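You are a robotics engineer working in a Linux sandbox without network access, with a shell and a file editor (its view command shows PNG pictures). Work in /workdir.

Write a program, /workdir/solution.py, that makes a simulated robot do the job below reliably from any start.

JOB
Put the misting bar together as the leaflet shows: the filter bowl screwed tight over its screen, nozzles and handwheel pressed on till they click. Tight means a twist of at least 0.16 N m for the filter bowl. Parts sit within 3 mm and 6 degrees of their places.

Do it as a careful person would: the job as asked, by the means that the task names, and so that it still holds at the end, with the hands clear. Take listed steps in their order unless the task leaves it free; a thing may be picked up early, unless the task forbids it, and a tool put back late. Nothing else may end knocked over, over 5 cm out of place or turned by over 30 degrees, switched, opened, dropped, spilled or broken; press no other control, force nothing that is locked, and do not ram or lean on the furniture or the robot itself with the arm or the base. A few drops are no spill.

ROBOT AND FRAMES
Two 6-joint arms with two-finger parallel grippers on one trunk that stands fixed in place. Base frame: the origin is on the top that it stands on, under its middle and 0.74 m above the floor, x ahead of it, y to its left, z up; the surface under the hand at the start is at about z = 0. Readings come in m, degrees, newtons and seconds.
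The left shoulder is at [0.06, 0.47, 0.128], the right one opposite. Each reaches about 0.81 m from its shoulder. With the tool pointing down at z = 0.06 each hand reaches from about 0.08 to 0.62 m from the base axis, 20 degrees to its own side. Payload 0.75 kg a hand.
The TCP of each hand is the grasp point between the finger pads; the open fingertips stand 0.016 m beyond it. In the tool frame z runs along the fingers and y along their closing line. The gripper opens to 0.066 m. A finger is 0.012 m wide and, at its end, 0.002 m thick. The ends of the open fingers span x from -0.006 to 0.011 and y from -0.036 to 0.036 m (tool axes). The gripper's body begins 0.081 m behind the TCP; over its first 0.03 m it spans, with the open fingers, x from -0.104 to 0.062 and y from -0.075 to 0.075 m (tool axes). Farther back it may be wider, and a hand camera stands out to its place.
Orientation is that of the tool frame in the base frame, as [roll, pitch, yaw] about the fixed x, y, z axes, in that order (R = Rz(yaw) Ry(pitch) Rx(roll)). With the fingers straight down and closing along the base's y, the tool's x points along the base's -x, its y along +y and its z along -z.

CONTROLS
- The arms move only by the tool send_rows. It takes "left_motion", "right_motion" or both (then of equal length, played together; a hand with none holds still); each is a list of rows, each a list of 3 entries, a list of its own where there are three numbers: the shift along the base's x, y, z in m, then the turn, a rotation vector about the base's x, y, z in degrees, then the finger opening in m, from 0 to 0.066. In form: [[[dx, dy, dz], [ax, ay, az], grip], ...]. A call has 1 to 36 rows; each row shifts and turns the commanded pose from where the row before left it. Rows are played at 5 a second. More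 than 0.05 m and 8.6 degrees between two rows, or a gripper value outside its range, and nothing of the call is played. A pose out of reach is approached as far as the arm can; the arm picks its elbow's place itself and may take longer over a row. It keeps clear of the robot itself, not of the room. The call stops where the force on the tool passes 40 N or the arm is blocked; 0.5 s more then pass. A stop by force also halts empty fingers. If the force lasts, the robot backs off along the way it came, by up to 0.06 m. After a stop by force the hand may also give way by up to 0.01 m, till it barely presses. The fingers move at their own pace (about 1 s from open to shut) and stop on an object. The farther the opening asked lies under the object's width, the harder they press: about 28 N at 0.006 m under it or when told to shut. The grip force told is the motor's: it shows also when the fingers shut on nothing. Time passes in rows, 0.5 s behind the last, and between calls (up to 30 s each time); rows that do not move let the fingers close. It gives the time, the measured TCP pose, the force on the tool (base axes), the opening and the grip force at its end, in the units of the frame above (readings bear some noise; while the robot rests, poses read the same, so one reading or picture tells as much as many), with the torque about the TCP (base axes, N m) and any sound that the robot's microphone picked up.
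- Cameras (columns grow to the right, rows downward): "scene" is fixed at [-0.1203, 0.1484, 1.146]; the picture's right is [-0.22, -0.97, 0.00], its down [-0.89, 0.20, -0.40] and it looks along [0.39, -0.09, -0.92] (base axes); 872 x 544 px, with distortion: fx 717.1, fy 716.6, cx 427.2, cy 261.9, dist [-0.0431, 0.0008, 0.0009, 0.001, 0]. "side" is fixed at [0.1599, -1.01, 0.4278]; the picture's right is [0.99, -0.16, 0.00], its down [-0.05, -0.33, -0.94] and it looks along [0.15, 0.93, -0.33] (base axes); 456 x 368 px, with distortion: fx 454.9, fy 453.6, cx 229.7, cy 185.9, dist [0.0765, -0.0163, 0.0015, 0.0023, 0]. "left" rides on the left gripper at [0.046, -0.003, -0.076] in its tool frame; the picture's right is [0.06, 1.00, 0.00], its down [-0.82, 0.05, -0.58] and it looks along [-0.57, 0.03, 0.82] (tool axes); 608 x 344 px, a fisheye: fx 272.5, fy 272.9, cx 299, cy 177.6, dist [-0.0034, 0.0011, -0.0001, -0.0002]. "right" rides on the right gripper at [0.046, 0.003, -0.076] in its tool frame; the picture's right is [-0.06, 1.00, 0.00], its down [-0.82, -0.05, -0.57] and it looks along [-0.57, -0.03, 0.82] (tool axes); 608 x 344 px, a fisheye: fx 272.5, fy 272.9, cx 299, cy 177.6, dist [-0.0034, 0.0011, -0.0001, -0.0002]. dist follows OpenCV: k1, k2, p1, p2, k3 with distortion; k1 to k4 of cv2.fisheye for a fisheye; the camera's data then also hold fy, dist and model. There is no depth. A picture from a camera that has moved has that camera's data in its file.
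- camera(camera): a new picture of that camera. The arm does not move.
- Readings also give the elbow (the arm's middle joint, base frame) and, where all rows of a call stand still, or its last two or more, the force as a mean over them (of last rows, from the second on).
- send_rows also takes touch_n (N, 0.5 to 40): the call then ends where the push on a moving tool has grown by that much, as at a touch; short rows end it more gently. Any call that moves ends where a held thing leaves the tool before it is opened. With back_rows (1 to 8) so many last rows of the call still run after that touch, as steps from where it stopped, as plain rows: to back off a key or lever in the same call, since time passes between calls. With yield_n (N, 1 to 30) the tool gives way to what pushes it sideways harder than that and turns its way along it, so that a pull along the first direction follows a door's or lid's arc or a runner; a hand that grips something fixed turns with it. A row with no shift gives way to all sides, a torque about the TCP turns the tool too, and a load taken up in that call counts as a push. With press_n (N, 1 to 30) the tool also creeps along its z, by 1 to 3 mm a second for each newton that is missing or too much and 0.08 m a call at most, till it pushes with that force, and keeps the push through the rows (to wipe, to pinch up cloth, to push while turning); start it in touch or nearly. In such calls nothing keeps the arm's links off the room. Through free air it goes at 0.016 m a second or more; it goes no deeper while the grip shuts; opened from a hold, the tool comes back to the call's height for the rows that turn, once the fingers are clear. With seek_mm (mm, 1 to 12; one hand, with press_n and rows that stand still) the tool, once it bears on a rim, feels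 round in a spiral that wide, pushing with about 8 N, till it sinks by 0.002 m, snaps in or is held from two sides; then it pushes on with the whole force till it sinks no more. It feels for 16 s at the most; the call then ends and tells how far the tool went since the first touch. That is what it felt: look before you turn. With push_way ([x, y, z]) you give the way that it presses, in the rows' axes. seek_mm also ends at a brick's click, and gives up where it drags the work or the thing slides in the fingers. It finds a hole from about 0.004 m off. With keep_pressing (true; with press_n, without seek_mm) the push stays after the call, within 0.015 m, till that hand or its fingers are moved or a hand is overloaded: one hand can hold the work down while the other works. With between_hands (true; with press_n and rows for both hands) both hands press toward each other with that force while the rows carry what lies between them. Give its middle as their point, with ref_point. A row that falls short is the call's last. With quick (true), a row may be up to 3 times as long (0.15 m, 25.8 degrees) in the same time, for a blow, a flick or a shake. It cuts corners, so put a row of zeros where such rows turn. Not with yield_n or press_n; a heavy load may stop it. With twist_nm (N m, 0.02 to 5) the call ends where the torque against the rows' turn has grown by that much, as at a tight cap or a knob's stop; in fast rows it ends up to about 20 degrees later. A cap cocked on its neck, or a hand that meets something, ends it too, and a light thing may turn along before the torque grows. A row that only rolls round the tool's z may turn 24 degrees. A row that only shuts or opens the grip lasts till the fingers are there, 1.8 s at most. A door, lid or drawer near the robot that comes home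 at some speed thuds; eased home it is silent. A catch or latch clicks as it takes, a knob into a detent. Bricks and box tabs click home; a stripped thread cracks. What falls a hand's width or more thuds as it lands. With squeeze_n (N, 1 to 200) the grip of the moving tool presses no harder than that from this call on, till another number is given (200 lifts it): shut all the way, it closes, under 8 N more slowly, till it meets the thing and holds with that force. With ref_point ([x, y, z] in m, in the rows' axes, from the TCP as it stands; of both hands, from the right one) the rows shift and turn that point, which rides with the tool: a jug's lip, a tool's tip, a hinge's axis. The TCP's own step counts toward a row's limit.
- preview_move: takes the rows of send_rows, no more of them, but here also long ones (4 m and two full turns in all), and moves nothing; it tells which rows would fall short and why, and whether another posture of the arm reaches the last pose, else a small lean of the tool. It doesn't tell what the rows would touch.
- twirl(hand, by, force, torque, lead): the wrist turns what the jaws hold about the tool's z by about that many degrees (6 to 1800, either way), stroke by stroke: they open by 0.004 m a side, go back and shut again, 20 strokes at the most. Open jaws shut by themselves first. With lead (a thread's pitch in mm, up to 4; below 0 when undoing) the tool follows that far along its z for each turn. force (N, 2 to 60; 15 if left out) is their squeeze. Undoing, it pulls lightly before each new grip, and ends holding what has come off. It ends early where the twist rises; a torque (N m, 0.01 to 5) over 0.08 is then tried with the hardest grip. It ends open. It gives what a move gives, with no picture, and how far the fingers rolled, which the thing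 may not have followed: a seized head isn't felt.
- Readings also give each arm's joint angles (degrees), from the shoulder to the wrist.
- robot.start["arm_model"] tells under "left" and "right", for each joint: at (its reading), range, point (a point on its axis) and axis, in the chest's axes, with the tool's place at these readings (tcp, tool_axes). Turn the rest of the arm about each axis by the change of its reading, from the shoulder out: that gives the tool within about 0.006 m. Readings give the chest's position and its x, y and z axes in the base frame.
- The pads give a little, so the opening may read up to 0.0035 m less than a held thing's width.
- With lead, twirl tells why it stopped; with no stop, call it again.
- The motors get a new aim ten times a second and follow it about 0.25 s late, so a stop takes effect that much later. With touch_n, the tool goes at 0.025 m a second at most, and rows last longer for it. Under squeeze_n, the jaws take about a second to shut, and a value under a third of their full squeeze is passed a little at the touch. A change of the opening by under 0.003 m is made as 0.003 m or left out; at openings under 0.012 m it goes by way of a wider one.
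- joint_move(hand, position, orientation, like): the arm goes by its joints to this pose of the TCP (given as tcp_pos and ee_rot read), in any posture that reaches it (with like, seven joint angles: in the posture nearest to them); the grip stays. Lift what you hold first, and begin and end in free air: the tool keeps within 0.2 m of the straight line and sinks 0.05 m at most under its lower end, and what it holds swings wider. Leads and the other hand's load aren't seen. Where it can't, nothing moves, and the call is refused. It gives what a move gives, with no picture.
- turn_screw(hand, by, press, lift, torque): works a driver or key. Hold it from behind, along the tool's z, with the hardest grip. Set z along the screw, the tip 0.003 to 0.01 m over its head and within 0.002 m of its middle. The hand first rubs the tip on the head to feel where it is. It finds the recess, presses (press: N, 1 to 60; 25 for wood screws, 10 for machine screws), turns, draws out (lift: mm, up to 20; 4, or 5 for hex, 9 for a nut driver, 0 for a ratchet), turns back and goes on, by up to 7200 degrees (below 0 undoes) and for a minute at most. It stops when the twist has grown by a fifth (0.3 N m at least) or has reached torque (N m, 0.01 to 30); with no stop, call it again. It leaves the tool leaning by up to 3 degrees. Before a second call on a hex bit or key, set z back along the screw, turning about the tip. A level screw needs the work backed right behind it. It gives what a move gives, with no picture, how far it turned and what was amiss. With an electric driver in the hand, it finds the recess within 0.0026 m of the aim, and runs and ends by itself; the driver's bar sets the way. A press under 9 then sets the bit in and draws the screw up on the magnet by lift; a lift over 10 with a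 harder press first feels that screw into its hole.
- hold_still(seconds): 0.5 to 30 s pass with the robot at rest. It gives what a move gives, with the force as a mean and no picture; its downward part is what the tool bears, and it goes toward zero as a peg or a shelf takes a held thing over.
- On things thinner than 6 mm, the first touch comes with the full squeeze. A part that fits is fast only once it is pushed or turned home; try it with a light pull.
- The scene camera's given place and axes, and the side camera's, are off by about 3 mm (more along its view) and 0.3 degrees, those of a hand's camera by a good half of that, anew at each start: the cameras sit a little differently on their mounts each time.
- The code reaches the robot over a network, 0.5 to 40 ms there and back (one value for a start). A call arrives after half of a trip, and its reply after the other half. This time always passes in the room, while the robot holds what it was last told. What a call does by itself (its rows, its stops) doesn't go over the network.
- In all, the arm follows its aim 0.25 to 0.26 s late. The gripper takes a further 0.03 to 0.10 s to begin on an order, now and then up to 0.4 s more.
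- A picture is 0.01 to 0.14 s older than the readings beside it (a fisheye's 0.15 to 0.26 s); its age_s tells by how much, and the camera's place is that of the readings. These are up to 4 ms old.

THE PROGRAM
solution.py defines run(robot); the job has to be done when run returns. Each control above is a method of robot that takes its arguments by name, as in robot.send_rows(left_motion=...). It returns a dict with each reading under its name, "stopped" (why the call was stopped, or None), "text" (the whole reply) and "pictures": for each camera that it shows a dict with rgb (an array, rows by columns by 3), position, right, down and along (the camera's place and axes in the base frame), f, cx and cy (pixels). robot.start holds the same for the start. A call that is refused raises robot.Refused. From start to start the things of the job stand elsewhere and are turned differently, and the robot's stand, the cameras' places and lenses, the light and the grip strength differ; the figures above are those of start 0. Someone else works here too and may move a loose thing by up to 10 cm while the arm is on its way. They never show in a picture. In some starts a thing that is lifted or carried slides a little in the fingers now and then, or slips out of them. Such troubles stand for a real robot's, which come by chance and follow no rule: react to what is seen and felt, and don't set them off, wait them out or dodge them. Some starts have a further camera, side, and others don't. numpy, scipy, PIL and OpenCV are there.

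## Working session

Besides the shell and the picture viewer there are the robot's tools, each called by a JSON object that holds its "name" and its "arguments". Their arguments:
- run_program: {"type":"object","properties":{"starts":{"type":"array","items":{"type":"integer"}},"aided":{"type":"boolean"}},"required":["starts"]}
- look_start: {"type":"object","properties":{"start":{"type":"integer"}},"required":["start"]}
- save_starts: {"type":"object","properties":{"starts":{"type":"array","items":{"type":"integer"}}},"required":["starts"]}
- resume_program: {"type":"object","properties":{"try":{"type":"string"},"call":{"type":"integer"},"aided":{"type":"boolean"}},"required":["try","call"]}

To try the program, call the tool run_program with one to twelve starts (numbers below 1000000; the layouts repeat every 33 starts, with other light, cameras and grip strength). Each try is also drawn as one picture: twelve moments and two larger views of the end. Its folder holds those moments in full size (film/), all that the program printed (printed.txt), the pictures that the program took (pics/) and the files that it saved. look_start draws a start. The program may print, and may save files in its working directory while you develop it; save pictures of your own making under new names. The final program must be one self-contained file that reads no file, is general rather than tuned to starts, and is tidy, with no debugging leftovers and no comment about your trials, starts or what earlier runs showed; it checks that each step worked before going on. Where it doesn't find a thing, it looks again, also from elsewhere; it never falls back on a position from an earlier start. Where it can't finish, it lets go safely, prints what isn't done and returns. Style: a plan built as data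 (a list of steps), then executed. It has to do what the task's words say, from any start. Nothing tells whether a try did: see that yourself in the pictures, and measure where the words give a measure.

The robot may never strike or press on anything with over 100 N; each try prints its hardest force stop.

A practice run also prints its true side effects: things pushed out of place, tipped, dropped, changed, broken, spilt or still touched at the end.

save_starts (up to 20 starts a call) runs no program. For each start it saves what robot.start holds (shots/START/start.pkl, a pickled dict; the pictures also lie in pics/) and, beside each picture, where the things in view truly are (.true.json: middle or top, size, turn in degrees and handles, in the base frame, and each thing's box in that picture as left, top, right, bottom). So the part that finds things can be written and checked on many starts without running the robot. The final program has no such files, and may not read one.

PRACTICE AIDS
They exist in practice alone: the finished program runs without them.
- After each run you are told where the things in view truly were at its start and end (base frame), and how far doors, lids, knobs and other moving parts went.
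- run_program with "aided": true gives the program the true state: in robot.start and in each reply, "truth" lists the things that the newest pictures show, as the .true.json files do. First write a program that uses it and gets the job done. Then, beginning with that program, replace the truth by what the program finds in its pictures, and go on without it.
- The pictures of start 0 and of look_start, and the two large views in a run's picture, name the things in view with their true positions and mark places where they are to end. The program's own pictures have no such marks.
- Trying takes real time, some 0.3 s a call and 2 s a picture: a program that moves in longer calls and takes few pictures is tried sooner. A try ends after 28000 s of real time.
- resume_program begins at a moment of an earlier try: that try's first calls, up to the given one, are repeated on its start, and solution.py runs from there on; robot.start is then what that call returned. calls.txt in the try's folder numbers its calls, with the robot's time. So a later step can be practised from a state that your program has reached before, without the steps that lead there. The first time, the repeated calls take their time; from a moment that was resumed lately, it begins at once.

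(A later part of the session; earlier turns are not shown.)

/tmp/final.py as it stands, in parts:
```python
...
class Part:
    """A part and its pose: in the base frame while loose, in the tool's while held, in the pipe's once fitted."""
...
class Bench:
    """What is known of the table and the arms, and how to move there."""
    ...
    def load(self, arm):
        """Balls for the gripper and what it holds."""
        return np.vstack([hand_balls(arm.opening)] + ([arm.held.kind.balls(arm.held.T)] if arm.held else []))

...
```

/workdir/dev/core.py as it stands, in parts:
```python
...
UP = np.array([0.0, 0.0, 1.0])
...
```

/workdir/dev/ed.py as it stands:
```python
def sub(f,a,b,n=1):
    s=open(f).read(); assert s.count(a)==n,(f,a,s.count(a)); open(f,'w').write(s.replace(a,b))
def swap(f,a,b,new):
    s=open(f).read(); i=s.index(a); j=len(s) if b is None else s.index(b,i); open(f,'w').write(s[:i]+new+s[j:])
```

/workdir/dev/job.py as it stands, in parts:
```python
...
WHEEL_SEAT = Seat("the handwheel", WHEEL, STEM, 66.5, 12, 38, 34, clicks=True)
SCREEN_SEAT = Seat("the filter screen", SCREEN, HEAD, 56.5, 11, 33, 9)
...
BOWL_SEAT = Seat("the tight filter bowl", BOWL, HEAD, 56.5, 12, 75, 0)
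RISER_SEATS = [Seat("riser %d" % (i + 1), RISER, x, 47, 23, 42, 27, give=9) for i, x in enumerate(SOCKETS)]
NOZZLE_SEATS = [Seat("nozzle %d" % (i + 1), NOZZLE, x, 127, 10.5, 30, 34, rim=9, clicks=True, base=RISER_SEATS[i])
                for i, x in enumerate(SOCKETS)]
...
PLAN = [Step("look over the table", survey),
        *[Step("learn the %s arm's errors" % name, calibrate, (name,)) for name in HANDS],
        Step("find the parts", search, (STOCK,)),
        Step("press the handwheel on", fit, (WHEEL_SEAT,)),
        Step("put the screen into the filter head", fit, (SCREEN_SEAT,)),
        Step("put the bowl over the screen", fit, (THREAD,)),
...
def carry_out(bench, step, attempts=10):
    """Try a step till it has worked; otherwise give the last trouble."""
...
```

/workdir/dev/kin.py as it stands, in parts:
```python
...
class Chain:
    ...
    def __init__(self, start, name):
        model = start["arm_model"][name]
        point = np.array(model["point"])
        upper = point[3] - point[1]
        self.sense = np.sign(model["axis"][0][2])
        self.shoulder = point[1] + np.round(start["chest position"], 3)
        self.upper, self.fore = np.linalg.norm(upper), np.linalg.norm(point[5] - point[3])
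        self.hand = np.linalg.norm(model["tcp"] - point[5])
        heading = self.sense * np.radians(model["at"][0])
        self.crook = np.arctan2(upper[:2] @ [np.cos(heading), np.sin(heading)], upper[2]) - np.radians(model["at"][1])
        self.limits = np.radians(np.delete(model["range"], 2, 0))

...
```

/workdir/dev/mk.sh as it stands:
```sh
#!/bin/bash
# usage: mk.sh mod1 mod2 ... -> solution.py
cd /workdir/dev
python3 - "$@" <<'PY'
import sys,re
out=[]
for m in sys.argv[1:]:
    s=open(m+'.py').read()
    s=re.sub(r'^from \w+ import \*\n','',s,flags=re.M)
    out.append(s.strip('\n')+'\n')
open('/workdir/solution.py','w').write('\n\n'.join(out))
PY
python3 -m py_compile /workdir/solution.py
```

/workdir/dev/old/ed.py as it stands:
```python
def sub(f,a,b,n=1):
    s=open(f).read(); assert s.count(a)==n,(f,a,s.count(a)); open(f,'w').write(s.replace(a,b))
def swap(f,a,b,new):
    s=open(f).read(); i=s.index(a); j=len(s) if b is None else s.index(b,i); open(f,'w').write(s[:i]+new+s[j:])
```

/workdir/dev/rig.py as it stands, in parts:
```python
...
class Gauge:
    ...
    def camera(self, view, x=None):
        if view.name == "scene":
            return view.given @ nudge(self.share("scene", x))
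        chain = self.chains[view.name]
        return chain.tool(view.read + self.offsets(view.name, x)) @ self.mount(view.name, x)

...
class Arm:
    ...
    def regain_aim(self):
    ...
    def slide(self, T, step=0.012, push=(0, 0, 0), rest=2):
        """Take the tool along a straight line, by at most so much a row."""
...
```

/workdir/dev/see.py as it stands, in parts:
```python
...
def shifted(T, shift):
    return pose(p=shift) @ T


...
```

```bash
cd /workdir/dev && cat bench.py look.py
```

```text
from rig import *
from marks import *

PARKED = np.radians([0, -25, 95, 0, 80, 0])
CLUTTER = Prism([-2000, -2000, -500], [2000, 2000, 65])
STOCK = {WHEEL: 1, SCREEN: 1, BOWL: 1, RISER: 4, NOZZLE: 4}


def pointing(heading, lean=0.0, cant=0.0):
    """The tool's axes: fingers down, leant toward the heading and canted sideways (degrees), its camera beyond."""
    return Rotation.from_euler("ZYX", [heading, -lean, cant], degrees=True).as_matrix() @ np.diag([-1.0, 1, -1])


class Bench:
    """What is known of the table and the arms, and how to move there."""

    def __init__(self, robot):
        self.robot, self.rng = robot, np.random.default_rng(0)
        self.gauge = Gauge(robot.start, {name: Chain(robot.start, name) for name in HANDS})
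        self.arms = left, right = [Arm(robot, name, self.gauge) for name in HANDS]
        left.other, right.other = right, left
        self.greys = {name: table_grey(View(robot.start["pictures"][name])) for name in HANDS + ("scene",)}
        self.leaflet, self.boards, self.cups, self.cloth, self.loose, self.phantoms = None, [], [], [], [], []
        self.fitted, self.begun, self.home, self.mishaps, self.tries = {}, set(), set(), [], 0

    @property
    def floors(self):
        plate = [] if self.gauge.pipe_guess is None else [Prism([-168, -45, 0], [183, 45, 8], self.gauge.pipe())]
        return [TABLE] + plate + [Prism([-110, -100, 0], [110, 100, 8], T) for T in self.boards]

    def floor(self, X):
        """The height of the table, board or plate under some points."""
        return 0.008 * np.any([floor.distance(X * [1, 1, 0] + UP * 0.004) < -MM for floor in self.floors], 0)

    def lying(self, kind):
        return [part for part in self.loose if part.kind is kind]

    def pipe_solids(self):
        return PIPE + [solid for part in self.fitted.values() for solid in part.kind.solids_at(part.T)]

    def things(self, but=None):
        """All that stands on the floors; but is a loose part or a seat to leave out."""
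        things = FIXTURES + self.cups + [r for part in self.loose if part is not but for r in part.kind.rods(part.T)]
        if self.leaflet is not None:
            face = self.leaflet @ at(-101) @ pose(turn([0, np.pi / 6, 0]))
            things += [Prism([0, -213, 0], [170, 213, 312], face)]
        if self.gauge.pipe_guess is not None:
            T = self.gauge.pipe()
            posts = [(16, 55, STEM), (9, 80, STEM), (23, 68, HEAD)] + [(11, 71, x) for x in SOCKETS]
            things += [Prism([-182, -17, 0], [180, 17, 46], T)] + [rod(r, 0, top, T @ at(x)) for r, top, x in posts]
            things += [r for seat, part in self.fitted.items() if seat is not but for r in part.kind.rods(T @ part.T)]
        return things

    def obstacles(self, arm, but=None, parked=False):
        """The things and the other arm, as it stands or else parked."""
        other = arm.other
        balls = hand_balls(0)[:16] if parked or np.abs(other.goal - PARKED).max() < 0.2 else self.load(other)
        limbs = arm_balls(other.chain, PARKED if parked else other.q, balls)[0]
        return self.things(but) + [rod(r, -r, r, at(x, y, z)) for x, y, z, r in limbs / MM] + stand(other.chain)

    def load(self, arm):
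        """Balls for the gripper and what it holds."""
        return np.vstack([hand_balls(arm.opening)] + ([arm.held.kind.balls(arm.held.T)] if arm.held else []))

    def room(self, arm, Q, balls, obstacles):
        """The arm's clearance in each posture, with these balls on its tool."""
        body = arm_balls(arm.chain, Q, balls)
        own = np.linalg.norm(body[:, 13:29, None, :3] - body[:, None, :9, :3], axis=3) - body[:, 13:29, None, 3] - 0.03
        return np.minimum.reduce([clearance(body, obstacles), clearance(body[:, 9:], stand(arm.chain), 0.04) - 6 * MM,
                                  own.min((1, 2))])

    def way(self, arm, goal, balls, obstacles):
        """A chain of postures to the goal that keeps the farther from things, and from anything low that may have been
        overlooked, the farther it is from its ends. If none is found, less is asked."""
        ends, lists = np.array([arm.goal, goal]), (obstacles, [CLUTTER])
        at_ends = [self.room(arm, ends, balls, things) - slack for things, slack in zip(lists, (MM, 0.01))]

        def are_free(Q):
            away = np.linalg.norm((Q[:, None] - ends) * [1, 1, 1, 0.5, 0.5, 0.25], axis=2)
            return np.all([self.room(arm, Q, balls, things) >= np.minimum(0.02, (room + growth * away).min(1))
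                           for things, room in zip(lists, at_ends)], 0)

        lifts = [shifted(T, UP * h) for T in arm.chain.forward(ends)[2] for h in (0.03, 0.07, 0.12, 0.18)]
        likely = np.vstack([arm.chain.inverse(lifts)[0], PARKED])
        for growth in (0.06, 0.06, 0.04, 0.025, 0.015, 0.008):
            pairs = likely[self.rng.integers(len(likely), size=(2, 40))]
            blends = np.where(self.rng.random((40, 6)) < 0.5, *pairs)
            around = np.repeat(ends, 100, 0) + self.rng.normal(0, 0.4, (200, 6)) * self.rng.random((200, 1))
            around = around[are_free(around)]
            Q = np.vstack([likely, blends, self.rng.permutation(around)[:40]])
            path = route(*ends, Q[(arm.chain.room(Q) > 0) & are_free(Q)], are_free)
            if path is not None:
                return path
        raise Trouble("there is no free way for the %s arm" % arm.name)

    def travel(self, arm, goal):
        """Go to a posture through free air."""
        balls, obstacles = self.load(arm), self.obstacles(arm) + self.floors
        path = self.way(arm, goal, balls, obstacles)
        for i, q in enumerate(path):
            if i:
                arm.swing(q, rest=2 * (i == len(path) - 1 or not arm.aim_known))
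            if not arm.aim_known and self.room(arm, arm.q, balls, obstacles)[0] > 0.015:
                arm.regain_aim()

    def lifted(self, arm, T, least=0.0):
        """The tool's pose raised, by at least so much, till it is in free air or nothing more is gained."""
        heights, balls = np.arange(0, 0.145, 0.01), self.load(arm)
        ups = np.array([shifted(T, UP * h) for h in heights])
        Q, slack = arm.chain.inverse(ups)
        room = self.room(arm, Q, balls, self.obstacles(arm) + self.floors)
        worth = (np.minimum(room, 0.02) + 0.3 * np.minimum(clearance(carried(ups, balls), [CLUTTER]), 0.02)
                 + np.minimum(heights - least, 0) - 0.01 * heights)
        reached = (np.minimum.accumulate(slack) > min(slack[0], 0) - 0.02) & (np.abs(Q - Q[0]).max(1) < 1.2)
        return ups[np.where(reached, worth, -np.inf).argmax()]

    def rise(self, arm, least=0.0):
        T = self.lifted(arm, arm.target, least)
        if T[2, 3] > arm.target[2, 3] + MM:
            arm.slide(T)
        self.spread(arm)

    def reach(self, arm, T):
        """Bring the tool to a pose: up, across and down, with the other arm out of the way unless it holds a part."""
        if not arm.other.held:
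            self.park(arm.other)
        self.rise(arm)
        above = self.lifted(arm, T)
        self.travel(arm, arm.chain.inverse(above)[0][0])
        if above[2, 3] > T[2, 3] + MM:
            arm.slide(T)

    def spread(self, arm):
        """Open empty fingers wide, once they have room."""
        if not arm.held and arm.grip < arm.WIDEST:
            if self.room(arm, arm.q, hand_balls(arm.WIDEST), self.obstacles(arm) + self.floors)[0] > 3 * MM:
                arm.fingers_to(arm.WIDEST)

    def park(self, arm):
        if np.abs(arm.goal - PARKED).max() > 0.15:
            self.rise(arm)
            self.travel(arm, PARKED)

    def viewpoint(self, arm, point, distance, twist=0, lean=0, cant=0):
        """A free pose of the tool, as near as may be to this twist, lean and cant, that has the point well in view."""
        way = point - arm.chain.shoulder
        heading = np.degrees(np.arctan2(way[1], way[0]))
        tries = np.array([(a, b, c, d) for a in (0, -25, 25, -50, 50, -90, 90) for b in (0, -15, 15, 30, 45)
                          for c in (0, -20, 20) for d in (0, 0.04, 0.09)])
        axes = [pointing(heading + twist + a, lean + b, cant + c) for a, b, c, _ in tries]
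        T = np.array([pose(R, point - R @ [0.012, 0, distance + more]) for R, more in zip(axes, tries[:, 3])])
        Q, slack = arm.chain.inverse(T)
        room = self.room(arm, Q, self.load(arm), self.obstacles(arm, parked=True) + self.floors + [CLUTTER])
        cost = np.abs(tries) @ [0.005, 0.015, 0.015, 12] - 10 * room
        cost[(slack < 0.05) | (room < 0.012) | (np.abs(Q[:, 3]) > 2.4)] = np.inf
        return T[cost.argmin()] if np.isfinite(cost.min()) else None

    def nearest_arms(self, point):
        return sorted(self.arms, key=lambda arm: np.linalg.norm(point - arm.chain.shoulder))

    def mishaps_near(self, point):
        """The tool's poses of grasps that failed near a point."""
        return [T for T in self.mishaps if np.linalg.norm(point - T[:3, 3]) < 0.03]

    def forget(self, seat):
        self.fitted.pop(seat, None)
        self.home.discard(seat)
from bench import *

ROBOT_POST = [Lathe(plain(BLACK, (0, 0), (64, 0), (64, 30), (0, 30))),
              Lathe(plain(BLACK, (0, 0), (32, 0), (32, 600), (75, 620), (75, 830), (0, 830)),
                    pose(turn([0, -0.245, 0])))]
ARM_FOOT = plain(BLACK, (0, 0), (108, 0), (108, 16), (70, 16), (70, 165), (0, 165))
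# The score from which a part counts as found.
SURE = {RISER: 0.55, WHEEL: 0.45, SCREEN: 0.45, BOWL: 0.45, NOZZLE: 0.35}


def picture(bench, name):
    view = prepare(View(bench.robot.camera(camera=name)["pictures"][name]), bench.greys[name])
    view.name, view.area = name, TOP
    if name in HANDS:
        view.read = bench.gauge.chains[name].inverse(view.given @ inv(bench.gauge.mounts[name]))[0][0]
    return view


def without_robot(bench, view):
    """Leave the post, the arms' feet and the arms out of a picture."""
    solids, balls = list(ROBOT_POST), []
    for arm in bench.arms:
        foot = pose(p=arm.chain.shoulder * [1, 1, 0])
        solids += [Lathe(ARM_FOOT, foot), block([-175, -58, 0], [0, 58, 78], BLACK, frame=foot)]
        if arm.name != view.name:
            balls.append(arm_balls(arm.chain, arm.q, bench.load(arm))[0])
    hide(view, solids, inv(bench.gauge.camera(view)), np.vstack(balls))
    return view


def hand_picture(bench, arm, mount=False):
    """A hand camera's picture without its fingers, which may first serve to find how the camera is mounted."""
    view = picture(bench, arm.name)
    if mount:
        bench.gauge.sight(view, fingers(arm.opening), lambda x: inv(bench.gauge.mount(arm.name, x)),
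                          doubt_about([0, 0, 0], 0.15, 0.4 * MM), 0.4, up=-UP)
    hide_fingers(view, fingers(arm.opening, inv(bench.gauge.mount(arm.name))))
    return view


def look_at(bench, arms, point, distance, mount=False, **how):
    """A picture of a point by the first of these arms that can get one."""
    for arm in arms:
        T = bench.viewpoint(arm, point, distance, **how)
        if T is not None:
            bench.reach(arm, T)
            view = hand_picture(bench, arm, mount)
            view.area = point[:2] + np.array([[-1], [1]]) * (distance + 0.04)
            return view
    return None


def finder(bench, view):
    return Finder(view, bench.gauge.camera(view), bench.floor)


def sight_pipe(bench, view, least=0.45):
    """Learn from the pipe's edges in a picture, if they are about where they are expected."""
    gauge = bench.gauge
    eye = apply(inv(gauge.pipe()), gauge.camera(view)[:3, 3])
    T0 = inv(gauge.camera(view)) @ gauge.pipe()  #dbg
    fit = gauge.sight(view, bench.pipe_solids(), lambda x: inv(gauge.camera(view, x)) @ gauge.pipe(x),
                      doubt_about(eye, 0.08, 0.3 * MM), least)
    say('    pipe', view.name, fit.score, fit.count, mm(gap(T0, fit.T)), keep('pipe', view, bench))  #dbg
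    return fit


def check_pipe(bench, view):
    """Follow the pipe from close by; only if that explains the picture clearly better has it shifted."""
    gauge = bench.gauge
    gauge.loosen_pipe(0.15, 0.5 * MM)
    still = sight_pipe(bench, view, 0.33)
    if still.score < 0.45 and still.count >= 30:
        cov, least = gauge.cov.copy(), max(0.4, still.score + 0.12)
        gauge.loosen_pipe(2, 6 * MM)
        if sight_pipe(bench, view, least).score < least:
            gauge.cov = cov
            if still.score < 0.25:
                raise Trouble("the pipe is not where it was")


def find_pipe(bench, view):
    """Find the pipe anywhere in a picture."""
    colours = [BRASS, BLACK] + sorted({part.kind.colours[0] for part in bench.fitted.values()} & {RED, ORANGE})
    sort = Sort("misting pipe", bench.pipe_solids(), colours, [STEM, 0, 40], 300, headings([STEM, 0], 45))
    for _, _, T in finder(bench, view).find([sort], 1, 0.5):
        bench.gauge.loosen_pipe(2, 0.01, about_upright(T))
        return sight_pipe(bench, view).score >= 0.45
    return False


def about_upright(T):
    return shifted(about_z(np.arctan2(T[1, 0], T[0, 0])), T[:3, 3] * [1, 1, 0])


def find_leaflet(bench, view):
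    for _, _, T in finder(bench, view).find([LEAFLET], 1, 0.6):
        bench.leaflet = T


def missing(bench, kind):
    """How many parts of a kind must lie about."""
    used = list(bench.fitted.values()) + [arm.held for arm in bench.arms if arm.held]
    return STOCK[kind] - sum(part.kind is kind for part in used)


def hide_known(bench, view):
    back = inv(bench.gauge.camera(view))
    hide(view, bench.pipe_solids()[1:], back @ bench.gauge.pipe())
    if bench.leaflet is not None:
        hide(view, LEAFLET.solids, back @ bench.leaflet)


def can_rest(bench, kind, T):
    """The cups that risers stand in are on a board."""
    return not cup_round(kind, T) or bench.floor(T[None, :3, 3])[0] or len(bench.boards) < 2


def take_stock(bench, view, found=()):
    """Bring the list of loose parts up to date from a picture. One that it should show and does not counts for less."""
    hide_known(bench, view)
    if view.name == "scene" or len(bench.boards) < 2:
        find_boards(bench, view)
    look, found = finder(bench, view), list(found)
    for kinds in ([WHEEL], [SCREEN, BOWL], [RISER], [NOZZLE]):
        kinds = [kind for kind in kinds if missing(bench, kind)]
        if kinds:
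            found += [Part(kind, T, score) for score, kind, T in look.find(kinds, sum(map(STOCK.get, kinds)), 0.3)
                      if score > SURE[kind] and can_rest(bench, kind, T)]
    if view.name == "scene":
        found = [part for part in found if not any(map(part.matches, bench.phantoms))]
    for part in bench.loose:
        part.score *= 0.6 if look.shows(part.middle) else 1
    parts, bench.loose = sorted(bench.loose + found, key=lambda part: -part.score), []
    for part in parts:
        wanted = len(bench.lying(part.kind)) < missing(bench, part.kind)
        if wanted and part.score > 0.15 and not any(map(part.matches, bench.loose)):
            bench.loose.append(part)
    say('  stock', view.name, keep('stock', view, bench, *[(p.kind, p.T) for p in bench.loose]))  #dbg
    for p in bench.loose: say('     ', where(p)) if look.shows(p.middle) else 0  #dbg


def overview(bench):
    """The scene camera's picture, with the arms out of the way and the leaflet and the pipe found."""
    if bench.leaflet is None:
        find_leaflet(bench, without_robot(bench, picture(bench, "scene")))
    for arm in bench.arms:
        bench.park(arm)
    view = without_robot(bench, picture(bench, "scene"))
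    find_leaflet(bench, view)
    if bench.gauge.pipe_guess is not None:
        bench.gauge.loosen_pipe(0.15, 0.5 * MM)
    if (bench.gauge.pipe_guess is None or sight_pipe(bench, view).score < 0.45) and not find_pipe(bench, view):
        if not any(find_pipe(bench, other) for other in sweep(bench, view)):
            raise Trouble("the pipe is not to be seen")
    return view


def find_boards(bench, view):
    """Note the boards that a picture shows, and keep those that it does not."""
    found = [T for _, _, T in finder(bench, view).find([BOARD], 2, 0.55)]
    others = [T for T in bench.boards if all(np.linalg.norm((T - new)[:3, 3]) > 0.15 for new in found)]
    bench.boards = (found + others)[:2]


def survey(bench):
    """Take stock of the whole table."""
    view = overview(bench)
    take_stock(bench, view)
    bench.cloth = finder(bench, view).cloth()
    return view


def sweep(bench, scene):
    """Pictures from all over the table, first of the places that the scene camera sees worst: at each a hand
    camera's, and the scene camera's with the arm moved there."""
    chart = Chart(scene, bench.gauge.camera(scene), [0.08, -0.53], [0.65, 0.6], 0.01)
    points = np.array([(x, y, 0.01) for x in (0.17, 0.35, 0.53) for y in (-0.44, -0.22, 0, 0.22, 0.44)])
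    hidden = [(~chart.known & (np.linalg.norm(chart.X - point, axis=2) < 0.13)).sum() for point in points]
    for point in points[np.argsort(hidden)[::-1]]:
        view = look_at(bench, [arm for arm in bench.nearest_arms(point) if not arm.held], point, 0.2)
        if view is not None:
            yield without_robot(bench, view)
            yield without_robot(bench, picture(bench, "scene"))


def search(bench, wanted):
    """Look for so many loose parts of each kind, from elsewhere too if the scene camera does not show them all."""
    others = sweep(bench, survey(bench))
    while any(sum(part.score > SURE[kind] + 0.08 for part in bench.lying(kind)) < wanted[kind] for kind in wanted):
        view = next(others, None)
        if view is None:
            bench.phantoms.clear()
            return
        take_stock(bench, view)


def look_closely(bench, arm, part):
    """Look down on a loose part and its neighbours; the part of its kind that is now nearest to where it was."""
    point, failures = part.middle, len(bench.mishaps_near(part.middle))
    view = look_at(bench, [arm, arm.other], point, 0.085 + 0.6 * part.kind.length, twist=(0, 50, -50)[failures % 3],
                   lean=35 * ((part.kind is not NOZZLE) != (failures % 2)))
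    if view is None:
        return part
    look = finder(bench, without_robot(bench, view))
    score, T = look.follow(part.kind, part.T, look.doubt(part.kind, part.T))
    say('    standing', score, T[2, 2])  #dbg
    standing = [Part(part.kind, T, score + 0.08)] if score > 0.6 and T[2, 2] > 0.9 else []
    for i, T in enumerate(bench.boards):
        if np.linalg.norm(T[:3, 3] - point) < 0.2:
            score, T = look.follow(BOARD, T, look.doubt(BOARD, T, 0.0015, 2))
            bench.boards[i] = T if score > 0.6 else bench.boards[i]
    bench.loose.remove(part)
    known = list(bench.loose)
    take_stock(bench, view, standing)
    nearby = [new for new in bench.lying(part.kind) if new not in known]
    if not any(map(part.matches, nearby)):
        bench.phantoms.append(part)
    if not nearby:
        raise Trouble("the %s is not where it was" % part.kind.name)
    return min(nearby, key=lambda new: np.linalg.norm(new.middle - point))


def calibrate(bench, name):
    """Learn an arm's zero errors from views of the pipe."""
    arm, side = bench.arms[HANDS.index(name)], 1 if name == "left" else -1
    before, good = (bench.gauge.x.copy(), bench.gauge.cov.copy()), 0
    toward = np.sign(apply(inv(bench.gauge.pipe()), arm.chain.shoulder)[0])
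    for x, distance, twist, lean, cant in ((90, 0.17, 0, 0, 0), (110, 0.12, 60, 15, 0), (0, 0.13, 20, 45, 0),
                                           (60, 0.12, -50, 10, 15), (130, 0.1, 30, 0, -15)):
        point = apply(bench.gauge.pipe(), [toward * x * MM, 0, 0.06]) + bench.rng.normal(0, 0.005, 3)
        view = look_at(bench, [arm], point, distance, True, twist=side * twist, lean=lean, cant=side * cant)
        good += view is not None and sight_pipe(bench, view).score > 0.6
    say('  offsets', name, np.degrees(bench.gauge.offsets(name)), good)  #dbg
    if good < 3:
        bench.gauge.x, bench.gauge.cov = before
        raise Trouble("the %s camera does not show the pipe plainly" % name)


def fit_held(bench, arm, view, least, bold=1):
    """Whether the held part's outline scores enough where it is supposed to be, and its fit there or else farther off."""
    part = arm.held
    seen, back = inv(bench.gauge.mount(arm.name)) @ part.T, inv(part.T)
    how = dict(up=(arm.tool @ part.T)[2, :3], others=fingers(arm.opening, back))
    shift = np.array([0.7 * bold, 0.3, 0.7 * bold]) * MM
    cov = doubt_about(apply(back, PAD), [0.5, 1.5 * bold, 1], shift, back[:3, :3])
    fit = refine(view, part.kind.solids, seen, seen, cov, (3 * bold, 2 * bold, 2, 2), **how)
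    if fit.score > least:
        return True, fit
    return False, locate(view, part.kind.solids, seen, 16 * cov / bold ** 2, **how)


def mark_held(bench, arm):
    """Refine the pose of a part that has just been grasped, more boldly if the grasp was jostled, and note how it
    shows. Whether it was seen."""
    part, view, mount = arm.held, hand_picture(bench, arm), bench.gauge.mount(arm.name)
    shown, fit = fit_held(bench, arm, view, 0.18, 1 + (np.linalg.norm(arm.miss(PAD)) > 3 * MM))
    back = inv(part.T)  #dbg
    if fit.score > 0.45:
        part.T = mount @ fit.T
    say('    ref', shown, fit.score, mm(gap(pose(p=PAD), mount @ fit.T @ back @ pose(p=PAD))), keep('ref', view, bench, (part.kind, arm.tool @ part.T)))  #dbg
    part.marks = Marks(view, mount, part.kind, part.T)
    return shown or fit.score > 0.45


def sight_held(bench, arm, view):
    """Follow the held part if it has slid between the pads, and leave it out of the picture. Whether its marks and
    its outline agree on where it is."""
    part, mount = arm.held, bench.gauge.mount(arm.name)
    T = part.marks.follow(view)
    moved = 'LOST' if T is None else 'SLID' if np.abs(T - part.T).max() > 1e-6 else ''  #dbg
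    if T is not None:
        part.T = T
    shown, fit = fit_held(bench, arm, view, 0.22)
    if not shown and fit.score > 0.45:
        part.T = mount @ fit.T
        part.marks = Marks(view, mount, part.kind, part.T)
    say('    held', *getattr(part.marks, 'told', ()), moved, '' if shown else 'LOST outline', fit.score, keep('held', view, bench, (part.kind, arm.tool @ part.T)))  #dbg
    hide(view, part.kind.solids, inv(mount) @ part.T)
    return shown and T is not None


def sight_seat(bench, view, seat, high):
    """How well a picture shows the seat's part there, about so much too high, and the part's pose from its seat."""
    pipe, kept = bench.gauge.pipe(), [part for other, part in bench.fitted.items() if other is not seat]
    cov = doubt_about([0, 0, 0], [1, 1, 0.01], np.array([0.5 * MM, 0.5 * MM, seat.entry / 4]))
    solids = PIPE + [solid for part in kept if part.kind is not SCREEN for solid in part.kind.solids_at(part.T)]
    others = [Moved(solid, inv(seat.T)) for solid in solids]
    score, T = finder(bench, view).follow(seat.kind, pipe @ seat.T @ at(z=high / MM), cov, others)
    say('    seat', seat.name, score, mm(gap(pipe @ seat.T, T)), keep('seat', view, bench, (seat.kind, T)))  #dbg
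    return score, inv(pipe @ seat.T) @ T
```

```bash
cd /workdir/dev && cat rig.py && sed -n 370,386p ../runs/037_start195/calls.txt | cut -c1-200; grep -n "STEP" ../runs/037_start195/out.txt | head -30
```

```text
from world import *
from log import *

HANDS = ("left", "right")


class Trouble(Exception):
    """A step did not go as meant."""


class Gauge:
    """A Kalman filter for the joints' zero errors, the cameras' mounts and the pipe's place."""

    SLOT = {"left": 0, "right": 12, "scene": 24, "pipe": 30}

    def __init__(self, start, chains):
        self.chains, self.x = chains, np.zeros(36)
        self.mounts = {name: inv(chain.tool(chain.read(start, name))) @ View(start["pictures"][name]).given
                       for name, chain in chains.items()}
        arm = [np.diag(np.radians([1, 0.7, 1, 2.5, 2.5, 2.5]) ** 2), doubt_about([0, 0, 0], 0.25, 0.002)]
        self.cov = block_diag(*arm, *arm, doubt_about([0, 0, 0], 0.35, 0.004), np.zeros((6, 6)))
        self.pipe_guess = None

    def share(self, name, x, skip=0):
        first = self.SLOT[name] + skip
        return (self.x if x is None else x)[first:first + 6]

    def offsets(self, name, x=None):
        return self.share(name, x)

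    def mount(self, name, x=None):
        return self.mounts[name] @ nudge(self.share(name, x, 6))

    def pipe(self, x=None):
        return self.pipe_guess @ nudge(self.share("pipe", x))

    def camera(self, view, x=None):
        if view.name == "scene":
            return view.given @ nudge(self.share("scene", x))
        chain = self.chains[view.name]
        return chain.tool(view.read + self.offsets(view.name, x)) @ self.mount(view.name, x)

    def loosen_pipe(self, angle, shift, guess=None):
        """Allow for the pipe having turned (degrees) and slid (m) on the table, or begin anew from a guess."""
        if guess is not None:
            self.pipe_guess, self.x[30:], self.cov[30:], self.cov[:, 30:] = guess, 0, 0, 0
        self.cov[30:, 30:] += np.diag(np.array([1e-4, 1e-4, np.radians(angle), shift, shift, 1e-5]) ** 2)

    def slope(self, predict, origin, x):
        v = gap(origin, predict(x))
        return v, np.stack([gap(origin, predict(x + d)) - v for d in np.eye(36) * 1e-6], 1) / 1e-6

    def sight(self, view, solids, predict, blur, least, **how):
        """Fit solids to a picture where predict(x) expects them, and learn from the fit if it scores enough."""
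        prior = predict(self.x)
        H = self.slope(predict, prior, self.x)[1]
        fit = locate(view, solids, prior, 2 * H @ self.cov @ H.T + 4 * blur, **how)
        if fit.score >= least:
            soften = np.linalg.inv(np.eye(6) + fit.info @ blur)
            info, pull, x = soften @ fit.info, soften @ fit.pull, self.x
            for _ in range(2):
                v, H = self.slope(predict, fit.T, x)
                cov = np.linalg.solve(np.eye(36) + self.cov @ H.T @ info @ H, self.cov)
                x = self.x + cov @ H.T @ (pull - info @ (v + H @ (self.x - x)))
            self.x, self.cov = x, (cov + cov.T) / 2
        return fit


def between(A, B, shares):
    """Poses on the straight way from A to B."""
    w = rotvec(B[:3, :3] @ A[:3, :3].T)
    return np.array([pose(turn(w * s) @ A[:3, :3], A[:3, 3] + (B[:3, 3] - A[:3, 3]) * s) for s in shares])


class Arm:
    """Moves one arm to true postures, allowing for its joints' zero errors, give and friction."""

    GIVE = np.radians([0.2, 0.185, 0.17, 0.7, 0.8, 0.6])
    FRICTION = np.radians([0.24, 0.05, 0.15, 0.1, 0.12, 0.28])
    LOAD_FRICTION = np.radians([0, 0.11, 0.1, 0, 0, 0])
    WIDEST = 0.066

    def __init__(self, robot, name, gauge):
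        self.robot, self.name, self.gauge, self.chain = robot, name, gauge, gauge.chains[name]
        self.side, self.trim, self.push = np.zeros(6), np.zeros(6), np.zeros(3)
        self.grip, self.sounds, self.other, self.held = self.WIDEST, [], None, None
        self.note(robot.start)
        self.lose_aim()

    @property
    def q(self):
        return self.read + self.gauge.offsets(self.name)

    @property
    def tool(self):
        return self.chain.tool(self.q)

    @property
    def goal(self):
        return self.wanted + self.gauge.offsets(self.name)

    @property
    def target(self):
        return self.chain.tool(self.goal)

    @property
    def clicks(self):
        return sum("snap" in sound or "click" in sound for sound in self.sounds)

    def note(self, reply):
        self.reply, self.read = reply, self.chain.read(reply, self.name)
        self.opening = reply[self.name + "_opening"]
        self.sounds += [line.partition(" ")[2] for line in reply["text"].splitlines() if line.startswith("heard")]
        said(self)  #dbg

    def lose_aim(self):
        """After a stop the commanded pose is known only roughly, till regain_aim sets it afresh."""
        self.aim, self.wanted, self.aim_known = self.chain.tool(self.read), self.read, False
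        self.trim, self.push = np.zeros(6), np.zeros(3)

    def regain_aim(self):
        if not self.aim_known:
            self.side, self.trim = np.zeros(6), np.zeros(6)
            q = self.commands(self.read[None], self.side, np.zeros((1, 3)))[0]
            T = self.chain.tool(q)
            try:
                self.note(self.robot.joint_move(
                    hand=self.name, position=T[:3, 3].tolist(), like=np.degrees(np.insert(q, 2, 0)).tolist(),
                    orientation=Rotation.from_matrix(T[:3, :3]).as_euler("xyz", degrees=True).tolist()))
            except self.robot.Refused:
                return
            self.aim, self.wanted, self.aim_known = T, self.read, True
            self.check(self.reply["stopped"])

    def check(self, stopped):
        """A stop sets the commanded poses of both arms to the measured ones."""
        if stopped:
            self.other.read = self.other.chain.read(self.reply, self.other.name)
            self.lose_aim()
            self.other.lose_aim()
            raise Trouble(stopped)

    def commands(self, reads, sides, pushes):
        """The joint aims that bring the readings there while the tool pushes with these forces."""
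        points, axes, T = self.chain.forward(reads)
        effort = np.einsum("nji,ni->nj", np.cross(axes, T[:, None, :3, 3] - points), pushes)
        load, sides = self.chain.weight(reads) - effort, sides * (sides * effort > -1)
        aims = reads - self.GIVE * load + sides * (self.FRICTION + self.LOAD_FRICTION * np.abs(load)) + self.trim
        return np.clip(aims, *(self.chain.limits + [0.02, -0.02]).T)

    def send(self, aims, rest=0, **how):
        """Play rows through these commanded poses, then so many rows at rest. Rows count to a tenth of a millimetre."""
        rows = []
        for T in aims:
            v = gap(self.aim, T)
            for left in range(1 + int(max(np.linalg.norm(v[3:]) / 0.049, np.linalg.norm(v[:3]) / 0.148)), 0, -1):
                shift = np.round((T[:3, 3] - self.aim[:3, 3]) / left, 4)
                w = np.round(np.degrees(rotvec(T[:3, :3] @ self.aim[:3, :3].T)) / left, 2)
                rows.append([shift.tolist(), w.tolist(), self.grip])
                self.aim = pose(turn(np.radians(w)) @ self.aim[:3, :3], self.aim[:3, 3] + shift)
        rows += [[[0, 0, 0], [0, 0, 0], self.grip]] * rest
        for first in range(0, len(rows), 36):
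            try:
                self.note(self.robot.send_rows(**{self.name + "_motion": rows[first:first + 36]}, **how))
            except self.robot.Refused as refusal:
                self.check(str(refusal))
            self.check(self.reply["stopped"] or "out of reach" in self.reply["text"] and "a pose is out of reach")

    def follow(self, Q, push=(0, 0, 0), rest=2, **how):
        """Go through true postures, one a row, while the tool's push changes evenly to the one given."""
        reads, sides = Q - self.gauge.offsets(self.name), []
        for step in np.diff(np.vstack([self.wanted, reads]), axis=0):
            self.side = np.where(np.abs(step) > 3e-4, np.sign(step), self.side)
            sides.append(self.side)
        pushes = np.linspace(self.push, push, len(Q) + 1)[1:]
        self.wanted, self.push = reads[-1], pushes[-1]
        self.send(self.chain.forward(self.commands(reads, np.array(sides), pushes))[2], rest, **how)
        if np.linalg.norm(self.miss(np.zeros(3))) > 0.008: say('    far', self.name, rest, self.aim_known, self.miss(np.zeros(3)) * 1000)  #dbg
        if rest and self.aim_known and np.linalg.norm(self.miss(np.zeros(3))) > 0.025:
            self.check("the %s arm did not get where it was sent" % self.name)

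    def roll(self, degrees, step=8.0, **how):
        """Turn the wrist about the tool's z, keeping the push."""
        change = np.eye(6)[5] * self.chain.sense * np.radians(degrees)
        shares = np.linspace(0, 1, 2 + int(abs(degrees) / step))[1:, None]
        self.follow(self.goal + change * shares, self.push, **how)

    def swing(self, q, rest=2):
        """Go evenly in all joints, easing in and out."""
        start = self.goal
        rows = 2 + int(np.linalg.norm((q - start) * [14, 14, 13, 9, 10, 9]))
        self.trim = self.trim * 0.7 ** (rows - 2)
        share = np.linspace(0, 1, rows + 1)[1:, None]
        self.follow(start + (q - start) * (share - 0.1 * np.sin(2 * np.pi * share)), rest=rest)

    def slide(self, T, step=0.012, push=(0, 0, 0), rest=2):
        """Take the tool along a straight line, by at most so much a row."""
        start = self.target
        v = gap(start, T)
        rows = 1 + int(max(np.linalg.norm(v[3:]) / step, np.linalg.norm(v[:3]) * 0.2 / step,
                           np.linalg.norm(push - self.push) / 5))
        Q, room = self.chain.inverse(between(start, T, np.linspace(0, 1, rows + 1)[1:]))
        if room.min() < -0.1 or np.abs(np.diff(np.vstack([self.goal, Q]), axis=0)).max() > 0.8:
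            raise Trouble("the way leaves the arm's reach")
        self.follow(Q, push, rest)

    def miss(self, point):
        """How far a point of the tool (in its frame) lies from where it is wanted."""
        return apply(self.tool, point) - apply(self.target, point)

    def settle(self, point, way=-UP, near=0.9 * MM):
        """Bring that point of the tool onto its line of approach. The joints stick in small moves, so each try backs
        off and comes in again."""
        T = self.target
        for _ in range(5):
            miss = self.miss(point)
            if np.linalg.norm(miss - 0.6 * way * (miss @ way)) < near:
                break
            change = -0.6 * np.linalg.pinv(self.chain.jacobian(self.q), 0.02)[:, 3:] @ miss
            self.trim = self.trim + change
            if abs(change[0]) > 3e-4:
                self.side = np.r_[np.sign(change[0]), self.side[1:]]
            self.follow(self.chain.inverse([pose(p=-way * back * MM) @ T for back in (6, 12, 12, 6, 0)])[0])

    def fingers_to(self, opening, **how):
        self.grip = float(np.clip(opening, 0, self.WIDEST))
        self.send([], rest=2, **how)
370 752.8 s send_rows
371 753.9 s send_rows
372 755.1 s send_rows
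373 756.2 s send_rows
374 756.2 s camera
375 757.9 s send_rows
376 759.5 s send_rows
377 761.4 s send_rows
378 763.8 s send_rows
379 765.3 s send_rows
380 765.4 s camera
381 767.0 s send_rows
382 772.6 s send_rows
383 772.6 s camera
384 777.0 s send_rows
385 777.0 s camera
386 784.0 s send_rows
1:   0 STEP look over the table 0 (real 0 s)
15:   8 STEP learn the left arm's errors 0 (real 39 s)
22:  49 STEP learn the right arm's errors 0 (real 78 s)
29:  76 STEP find the parts 0 (real 108 s)
43:  80 STEP press the handwheel on 0 (real 126 s)
67: 143 STEP put the screen into the filter head 0 (real 218 s)
94: 201 STEP put the bowl over the screen 0 (real 291 s)
115: 254 STEP screw the bowl tight 0 (real 355 s)
131: 396 STEP take nozzles away from the boards' edges 0 (real 556 s)
132: 396 STEP push riser 1 into its socket 0 (real 556 s)
160: 465 STEP push riser 2 into its socket 0 (real 655 s)
188: 532 STEP push riser 3 into its socket 0 (real 751 s)
214: 590 STEP push riser 4 into its socket 0 (real 838 s)
241: 643 STEP press nozzle 1 on 0 (real 919 s)
263: 701 STEP press nozzle 2 on 0 (real 1006 s)
322: 824 STEP press nozzle 2 on 1 (real 1180 s)
405: 978 STEP press nozzle 2 on 2 (real 1412 s)
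445:1070 STEP press nozzle 2 on 3 (real 1593 s)
532:1254 STEP press nozzle 2 on 4 (real 1848 s)
583:1378 STEP press nozzle 2 on 5 (real 2118 s)
620:1450 STEP press nozzle 2 on 6 (real 2226 s)
627:1465 STEP press nozzle 2 on 7 (real 2252 s)
685:1601 STEP press nozzle 2 on 8 (real 2500 s)
688:1602 STEP press nozzle 2 on 9 (real 2505 s)
708:1667 STEP let go 0 (real 2649 s)
711:1668 STEP let go 1 (real 2650 s)
714:1669 STEP let go 2 (real 2650 s)
```

```bash
cd /workdir/dev && sed -n 263,322p ../runs/037_start195/out.txt | cut -c1-170; ls ../shots | head -50; cat lean.py | head -40
```

```text
 701 STEP press nozzle 2 on 0 (real 1006 s)
 713     standing 0.83 -0.0
 713   stock right #75
 713       nozzle [ 479.4 -290.4   18.6] tilt 91 head -77 sc 0.89
 713   grasp nozzle [ 479.4 -290.4   18.6] tilt 91 head -77 sc 0.89 right 1.99 slant -45 38.0
 721     pre nozzle [ 479.5 -291.7   15.9] tilt 74 head -76 sc 0.89 0.69 [ 0.08 -1.29 -2.7 ] #76
 726     at grasp miss [ 2.1  -1.33  2.45] F [-0.31 -1.22  4.66] open 38.1 0.4
 728     shut miss [ 1.31 -0.85  2.2 ] F [-0.59 -0.84  6.36] open 19.0 27.2
 728     ref True 0.51 [0.11 1.2  0.46 0.03 0.02 0.23] #77
 730   seating right 0.97
 740     held 189 0.76 0.82 [-2.03 -0.9   1.33]   0.37 #78
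 740     pipe right 0.39 235 [ 0.01  0.04 -0.29  0.29 -1.11  0.16] #79
 740     pipe right 0.39 235 [ 0.05  0.06 -0.18 -0.1  -0.2   0.06] #80
 742     lined up miss [ 0.63  0.35 -0.04] F [0.28 0.33 0.71] open 19.0 26.8
 744       push 0 h 13.12 side [-1.31  2.1 ] [ 1.8  0.8 10.8] open 19.0
 745       push 7.0 h 11.9 side [-0.23  2.32] [ 1.1  0.9 10.6] open 19.0
 746       push 14.0 h 10.44 side [0.75 2.53] [ 0.3 -0.2 12.8] open 19.0
 748       push 21.0 h 4.9 side [1.72 0.63] [ 3.   0.2 11.1] open 19.4
 749       push 21.0 h -2.0 side [ 2.35 -0.93] [ 2.3 -0.5 16. ] open 18.7
 751     held 189 0.05 0.53 [ 3.29 -4.35  3.34] SLID LOST outline 0.41 #81
 752     lift 3 miss [ 1.71 -0.98 -1.73] F [ 0.24 -0.69 -2.38] open 18.7 27.4
 753     lift 6 miss [ 1.3  -0.58 -2.49] F [ 1.07 -0.3  -2.14] open 18.7 27.1
 755     lift 9 miss [ 0.26 -0.47 -1.69] F [ 0.12 -0.07 -1.14] open 18.7 27.1
 756     lift 12 miss [ 0.56 -0.32 -1.81] F [-0.1  -0.17 -1.56] open 18.7 27.0
 756     seat riser 2 0.11 [-4.04 -1.03  0.02 -0.33  0.93 -1.71] #82
 756     seat riser 2 0.13 [-4.45 -2.21  0.   -0.43  0.94 11.27] #83
 765     pipe right 0.55 553 [-0.03  0.07  0.08 -0.47 -0.29  0.05] #84
 765     seat nozzle 2 0.37 [ -1.41   0.42  -0.     0.95   0.84 -12.5 ] #85
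 765     seat nozzle 2 0.15 [-0.69 -0.4  -0.   -0.34  0.93 -3.72] #86
 772     pipe right 0.5 333 [ 0.1  -0.07 -0.17 -0.36  0.29 -0.17] #87
 772     seat nozzle 2 0.13 [-0.37  0.14 -0.    0.56  0.85  5.86] #88
 772     seat nozzle 2 0.13 [-0.23  0.26 -0.    0.68  0.7   6.09] #89
 777     pipe right 0.42 288 [ 0.12  0.06 -0.18 -0.05  0.2   0.48] #90
 777     pipe right 0.43 289 [ 0.09  0.05 -0.2  -0.22  0.17  0.3 ] #91
 777     seat nozzle 2 0.27 [-0.88 -0.36 -0.   -0.59  1.8   3.75] #92
 777     seat nozzle 2 0.26 [-0.91 -0.11 -0.   -0.39  1.87  4.13] #93
 784     pipe right 0.61 479 [ 0.11 -0.04  0.29  0.09  0.68  0.16] #94
 784     seat nozzle 2 0.12 [-0.34  0.56 -0.    0.72  0.34  8.06] #95
 784     seat nozzle 2 0.13 [-0.17  0.48  0.    0.95  0.23 10.17] #96
 789     pipe right 0.6 344 [ 0.08 -0.05  0.03  0.18  0.34 -0.36] #97
 797       push 0 h 6.81 side [0.48 0.2 ] [-0.3 -0.2  1. ] open 0.3
 798       push 0 h 2.44 side [0.29 0.2 ] [0.4 0.6 1.9] open 0.3
 800       push 0 h -0.37 side [0.7  0.74] [0.  0.9 1.3] open 0.3
 801       push 0 h -4.41 side [0.58 0.23] [1.1 0.4 0.4] open 0.3
 802       push 0 h -7.5 side [0.29 0.68] [-0.9  0.   2.2] open 0.3
 807     pipe right 0.61 340 [ 0.08 -0.02  0.02  0.27  0.11 -0.22] #98
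 807     seat nozzle 2 0.17 [-0.69 -0.09  0.   -0.01  1.02  5.82] #99
 807     seat nozzle 2 0.13 [-0.23 -0.09  0.    0.2   0.39  8.37] #100
 812     pipe right 0.53 333 [ 0.1  -0.03 -0.09 -0.55  0.17 -0.04] #101
 812     seat nozzle 2 0.1 [-0.5  -0.43  0.    0.27  0.54  4.75] #102
 812     seat nozzle 2 0.1 [-0.58 -0.23  0.    0.45  0.48  5.04] #103
 816     pipe right 0.42 287 [ 0.09  0.02 -0.18  0.49  0.16  0.06] #104
 816     pipe right 0.43 283 [ 0.05  0.07 -0.05  0.4   0.23  0.25] #105
 816     seat nozzle 2 0.24 [-0.42 -0.07  0.   -0.69  1.81  3.08] #106
 816     seat nozzle 2 0.24 [-0.37  0.15 -0.   -0.43  1.94  3.56] #107
 824     pipe right 0.61 470 [ 0.09 -0.05  0.29  0.14  0.66  0.11] #108
 824     seat nozzle 2 0.07 [ 0.19  0.28 -0.    0.36 -0.02 -1.92] #109
 824     seat nozzle 2 0.12 [-0.05  0.5  -0.    1.13  0.23  9.97] #110
 824 TROUBLE nozzle 2 is not home on its seat 
 824 STEP press nozzle 2 on 1 (real 1180 s)
0
1
10
11
12
13
14
15
16
17
18
19
2
20
21
22
23
24
25
26
27
28
29
3
30
31
32
4
5
6
7
8
9
_bear=bear_down
_n=[0]
def straighten(arm, T, point):
    for _ in range(4):
        miss = (apply(arm.tool, point) - apply(T, point)) * [1, 1, 0]
        say('    STRAIGHT', miss*1000, (apply(arm.tool, point) - apply(T, point))[2]*1000, np.array(arm.reply[arm.name + '_ft_force']))
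        if np.linalg.norm(miss) < MM:
            break
        arm.slide(shifted(arm.target, -0.6 * miss), push=-UP * 3)
def bear_down(arm,seat,T,point):
    low,home=_bear(arm,seat,T,point)
    if seat.kind is NOZZLE and home and arm.held:
        _n[0]+=1
        T0=arm.target
        a=np.random.default_rng(_n[0]+int(abs(arm.robot.start['right_tcp_pos'][0])*1e4)).random()*6.28
        d=np.array([np.cos(a),np.sin(a),0])
        say('    RELEASED',(apply(arm.tool, point) - apply(T, point))*1000)
        arm.slide(shifted(T0,d*0.007),step=0.003)
        say('    LEANT',d,(apply(arm.tool, point) - apply(T, point))*1000,np.array(arm.reply[arm.name + '_ft_force']))
        if _n[0]%2==0:
            arm.slide(T0)
            straighten(arm,T,point)
    return low,home
_run0=run
def run(robot):
    _run0(robot)
    t=robot.camera(camera="scene")["truth"]
    t=t["things"] if isinstance(t,dict) else t
    R=[x for x in t if 'riser' in x['name']]
    for x in sorted([x for x in t if 'nozzle' in x['name']],key=lambda x:-x['centre'][1]):
        r=min(R,key=lambda r:abs(r['centre'][1]-x['centre'][1]))
        say('TRUE',x['centre'],x['tilt'],r['centre'],r['tilt'])
```

{"name": "save_starts", "arguments": {"starts": [195]}}

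```text
shots/195: start.pkl, pics/000_scene.true.json, pics/000_right.true.json, pics/000_left.true.json, pics/000_side.true.json
```

```bash
cd /workdir/dev && python3 - <<'E'
from ed import *
sub('look.py','''"""Whether the held part's outline scores enough where it is supposed to be, and its fit there or else farther off."""''','''"""Whether the held part's outline scores enough where it should be, and its fit there or else farther off."""''')
import pickle,json
s=pickle.load(open('/workdir/shots/195/start.pkl','rb'))
print([k for k in s])
am=json.loads(json.dumps(s['arm_model'],default=lambda a:a.tolist()))
open('cock.py','w').write('ARM_MODEL=%r\n'%am+'''
class Proxy:
    def __init__(s, robot, start): s._r=robot; s.start=start; s.Refused=robot.Refused
    def __getattr__(s, n): return getattr(s._r, n)
def run(robot):
    start=dict(robot.hold_still(seconds=0.5)); start['arm_model']=robot.start.get('arm_model',ARM_MODEL)
    start['pictures']={n:robot.camera(camera=n)['pictures'][n] for n in ('left','right','scene')}
    bench=Bench(Proxy(robot,start))
    for seat in [WHEEL_SEAT,SCREEN_SEAT,BOWL_SEAT]+RISER_SEATS+NOZZLE_SEATS[:1]:
        bench.fitted[seat]=Part(seat.kind,seat.T); bench.home.add(seat); bench.begun.add(seat)
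    arm=bench.arms[1]; arm.grip=arm.opening
    arm.slide(shifted(arm.target,UP*0.08)); arm.regain_aim()
    bench.begun.add(NOZZLE_SEATS[1])
    for step in PLAN[:3]+PLAN[-5:]:
        if carry_out(bench,step,3): break
''')
E
./mk.sh core log track shapes kin world rig kinds see marks bench look grasp job cock wrap
```

```text
['stopped', 'text', 'time_s', 'left_tcp_pos', 'left_ee_rot', 'left_ft_force', 'left_ft_torque', 'left_opening', 'left_grasp_force', 'left_joint angles', 'left_elbow', 'right_tcp_pos', 'right_ee_rot', 'right_ft_force', 'right_ft_torque', 'right_opening', 'right_grasp_force', 'right_joint angles', 'right_elbow', 'chest position', 'chest axes', 'pictures', 'arm_model']
```

{"name": "resume_program", "arguments": {"try": "037_start195", "call": 379}}

```text
start 195: the program ran to its end; ended at 1160 s after 186 calls; force stops 0; side effects: none; picture: runs/039_start195/film.png
truly, at the start (base frame, m): misting pipe middle [0.298, -0.046, 0.04], turned -94.0 degrees; black riser middle [0.435, -0.287, 0.053], turned -90.0 degrees; black riser middle [0.435, -0.339, 0.053], turned -90.0 degrees; black riser middle [0.435, -0.391, 0.053], turned -90.0 degrees; black riser middle [0.435, -0.443, 0.053], turned -90.0 degrees; filter screen middle [0.411, 0.224, 0.037], turned -83.0 degrees; orange mist nozzle middle [0.148, -0.27, 0.01], turned 175.0 degrees; orange mist nozzle middle [0.623, -0.471, 0.01], turned -53.0 degrees; orange mist nozzle middle [0.402, -0.05, 0.01], turned -116.0 degrees; orange mist nozzle middle [0.479, -0.293, 0.018], turned -77.0 degrees; filter bowl middle [0.399, 0.319, 0.04], turned -173.0 degrees; red handwheel middle [0.366, 0.183, 0.022], turned -171.0 degrees; parts board middle [0.363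, 0.284, 0.004], turned -83.0 degrees; seed cloth middle [0.326, -0.551, 0.024], its own corners [[0.227, -0.531, 0.014], [0.301, -0.559, 0.001], [0.419, -0.568, 0.001], [0.319, -0.51, 0.038]], 14% lying open; parts board middle [0.39, -0.365, 0.012], turned -90.0 degrees
truly, at the end (base frame, m): misting pipe middle [0.298, -0.046, 0.04], turned -94.0 degrees; black riser middle [0.287, -0.189, 0.092], turned -44.0 degrees; black riser middle [0.291, -0.141, 0.092], turned -94.0 degrees; black riser middle [0.295, -0.093, 0.092], turned -96.0 degrees; black riser middle [0.299, -0.045, 0.092], turned 56.0 degrees; filter screen middle [0.303, 0.017, 0.087], turned -111.0 degrees; orange mist nozzle middle [0.287, -0.189, 0.142], turned -37.0 degrees; orange mist nozzle middle [0.299, -0.045, 0.142], turned -164.0 degrees; orange mist nozzle middle [0.291, -0.141, 0.142], turned 160.0 degrees; orange mist nozzle middle [0.295, -0.093, 0.142], turned -6.0 degrees; filter bowl middle [0.303, 0.017, 0.088], turned 123.0 degrees; red handwheel middle [0.308, 0.078, 0.08], turned -106.0 degrees; seed cloth middle [0.326, -0.551, 0.024], its own corners [[0.227, -0.531, 0.014], [0.301, -0.559, 0.001], [0.419, -0.568, 0.001], [0.319, -0.51, 0.038]], 14% lying open; parts board middle [0.392, -0.363, 0.012], turned -91.0 degrees; parts board middle [0.363, 0.284, 0.004], turned -83.0 degrees
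An attempt to press nozzle 2 on failed: nozzle 2 is not home on its seat.
```

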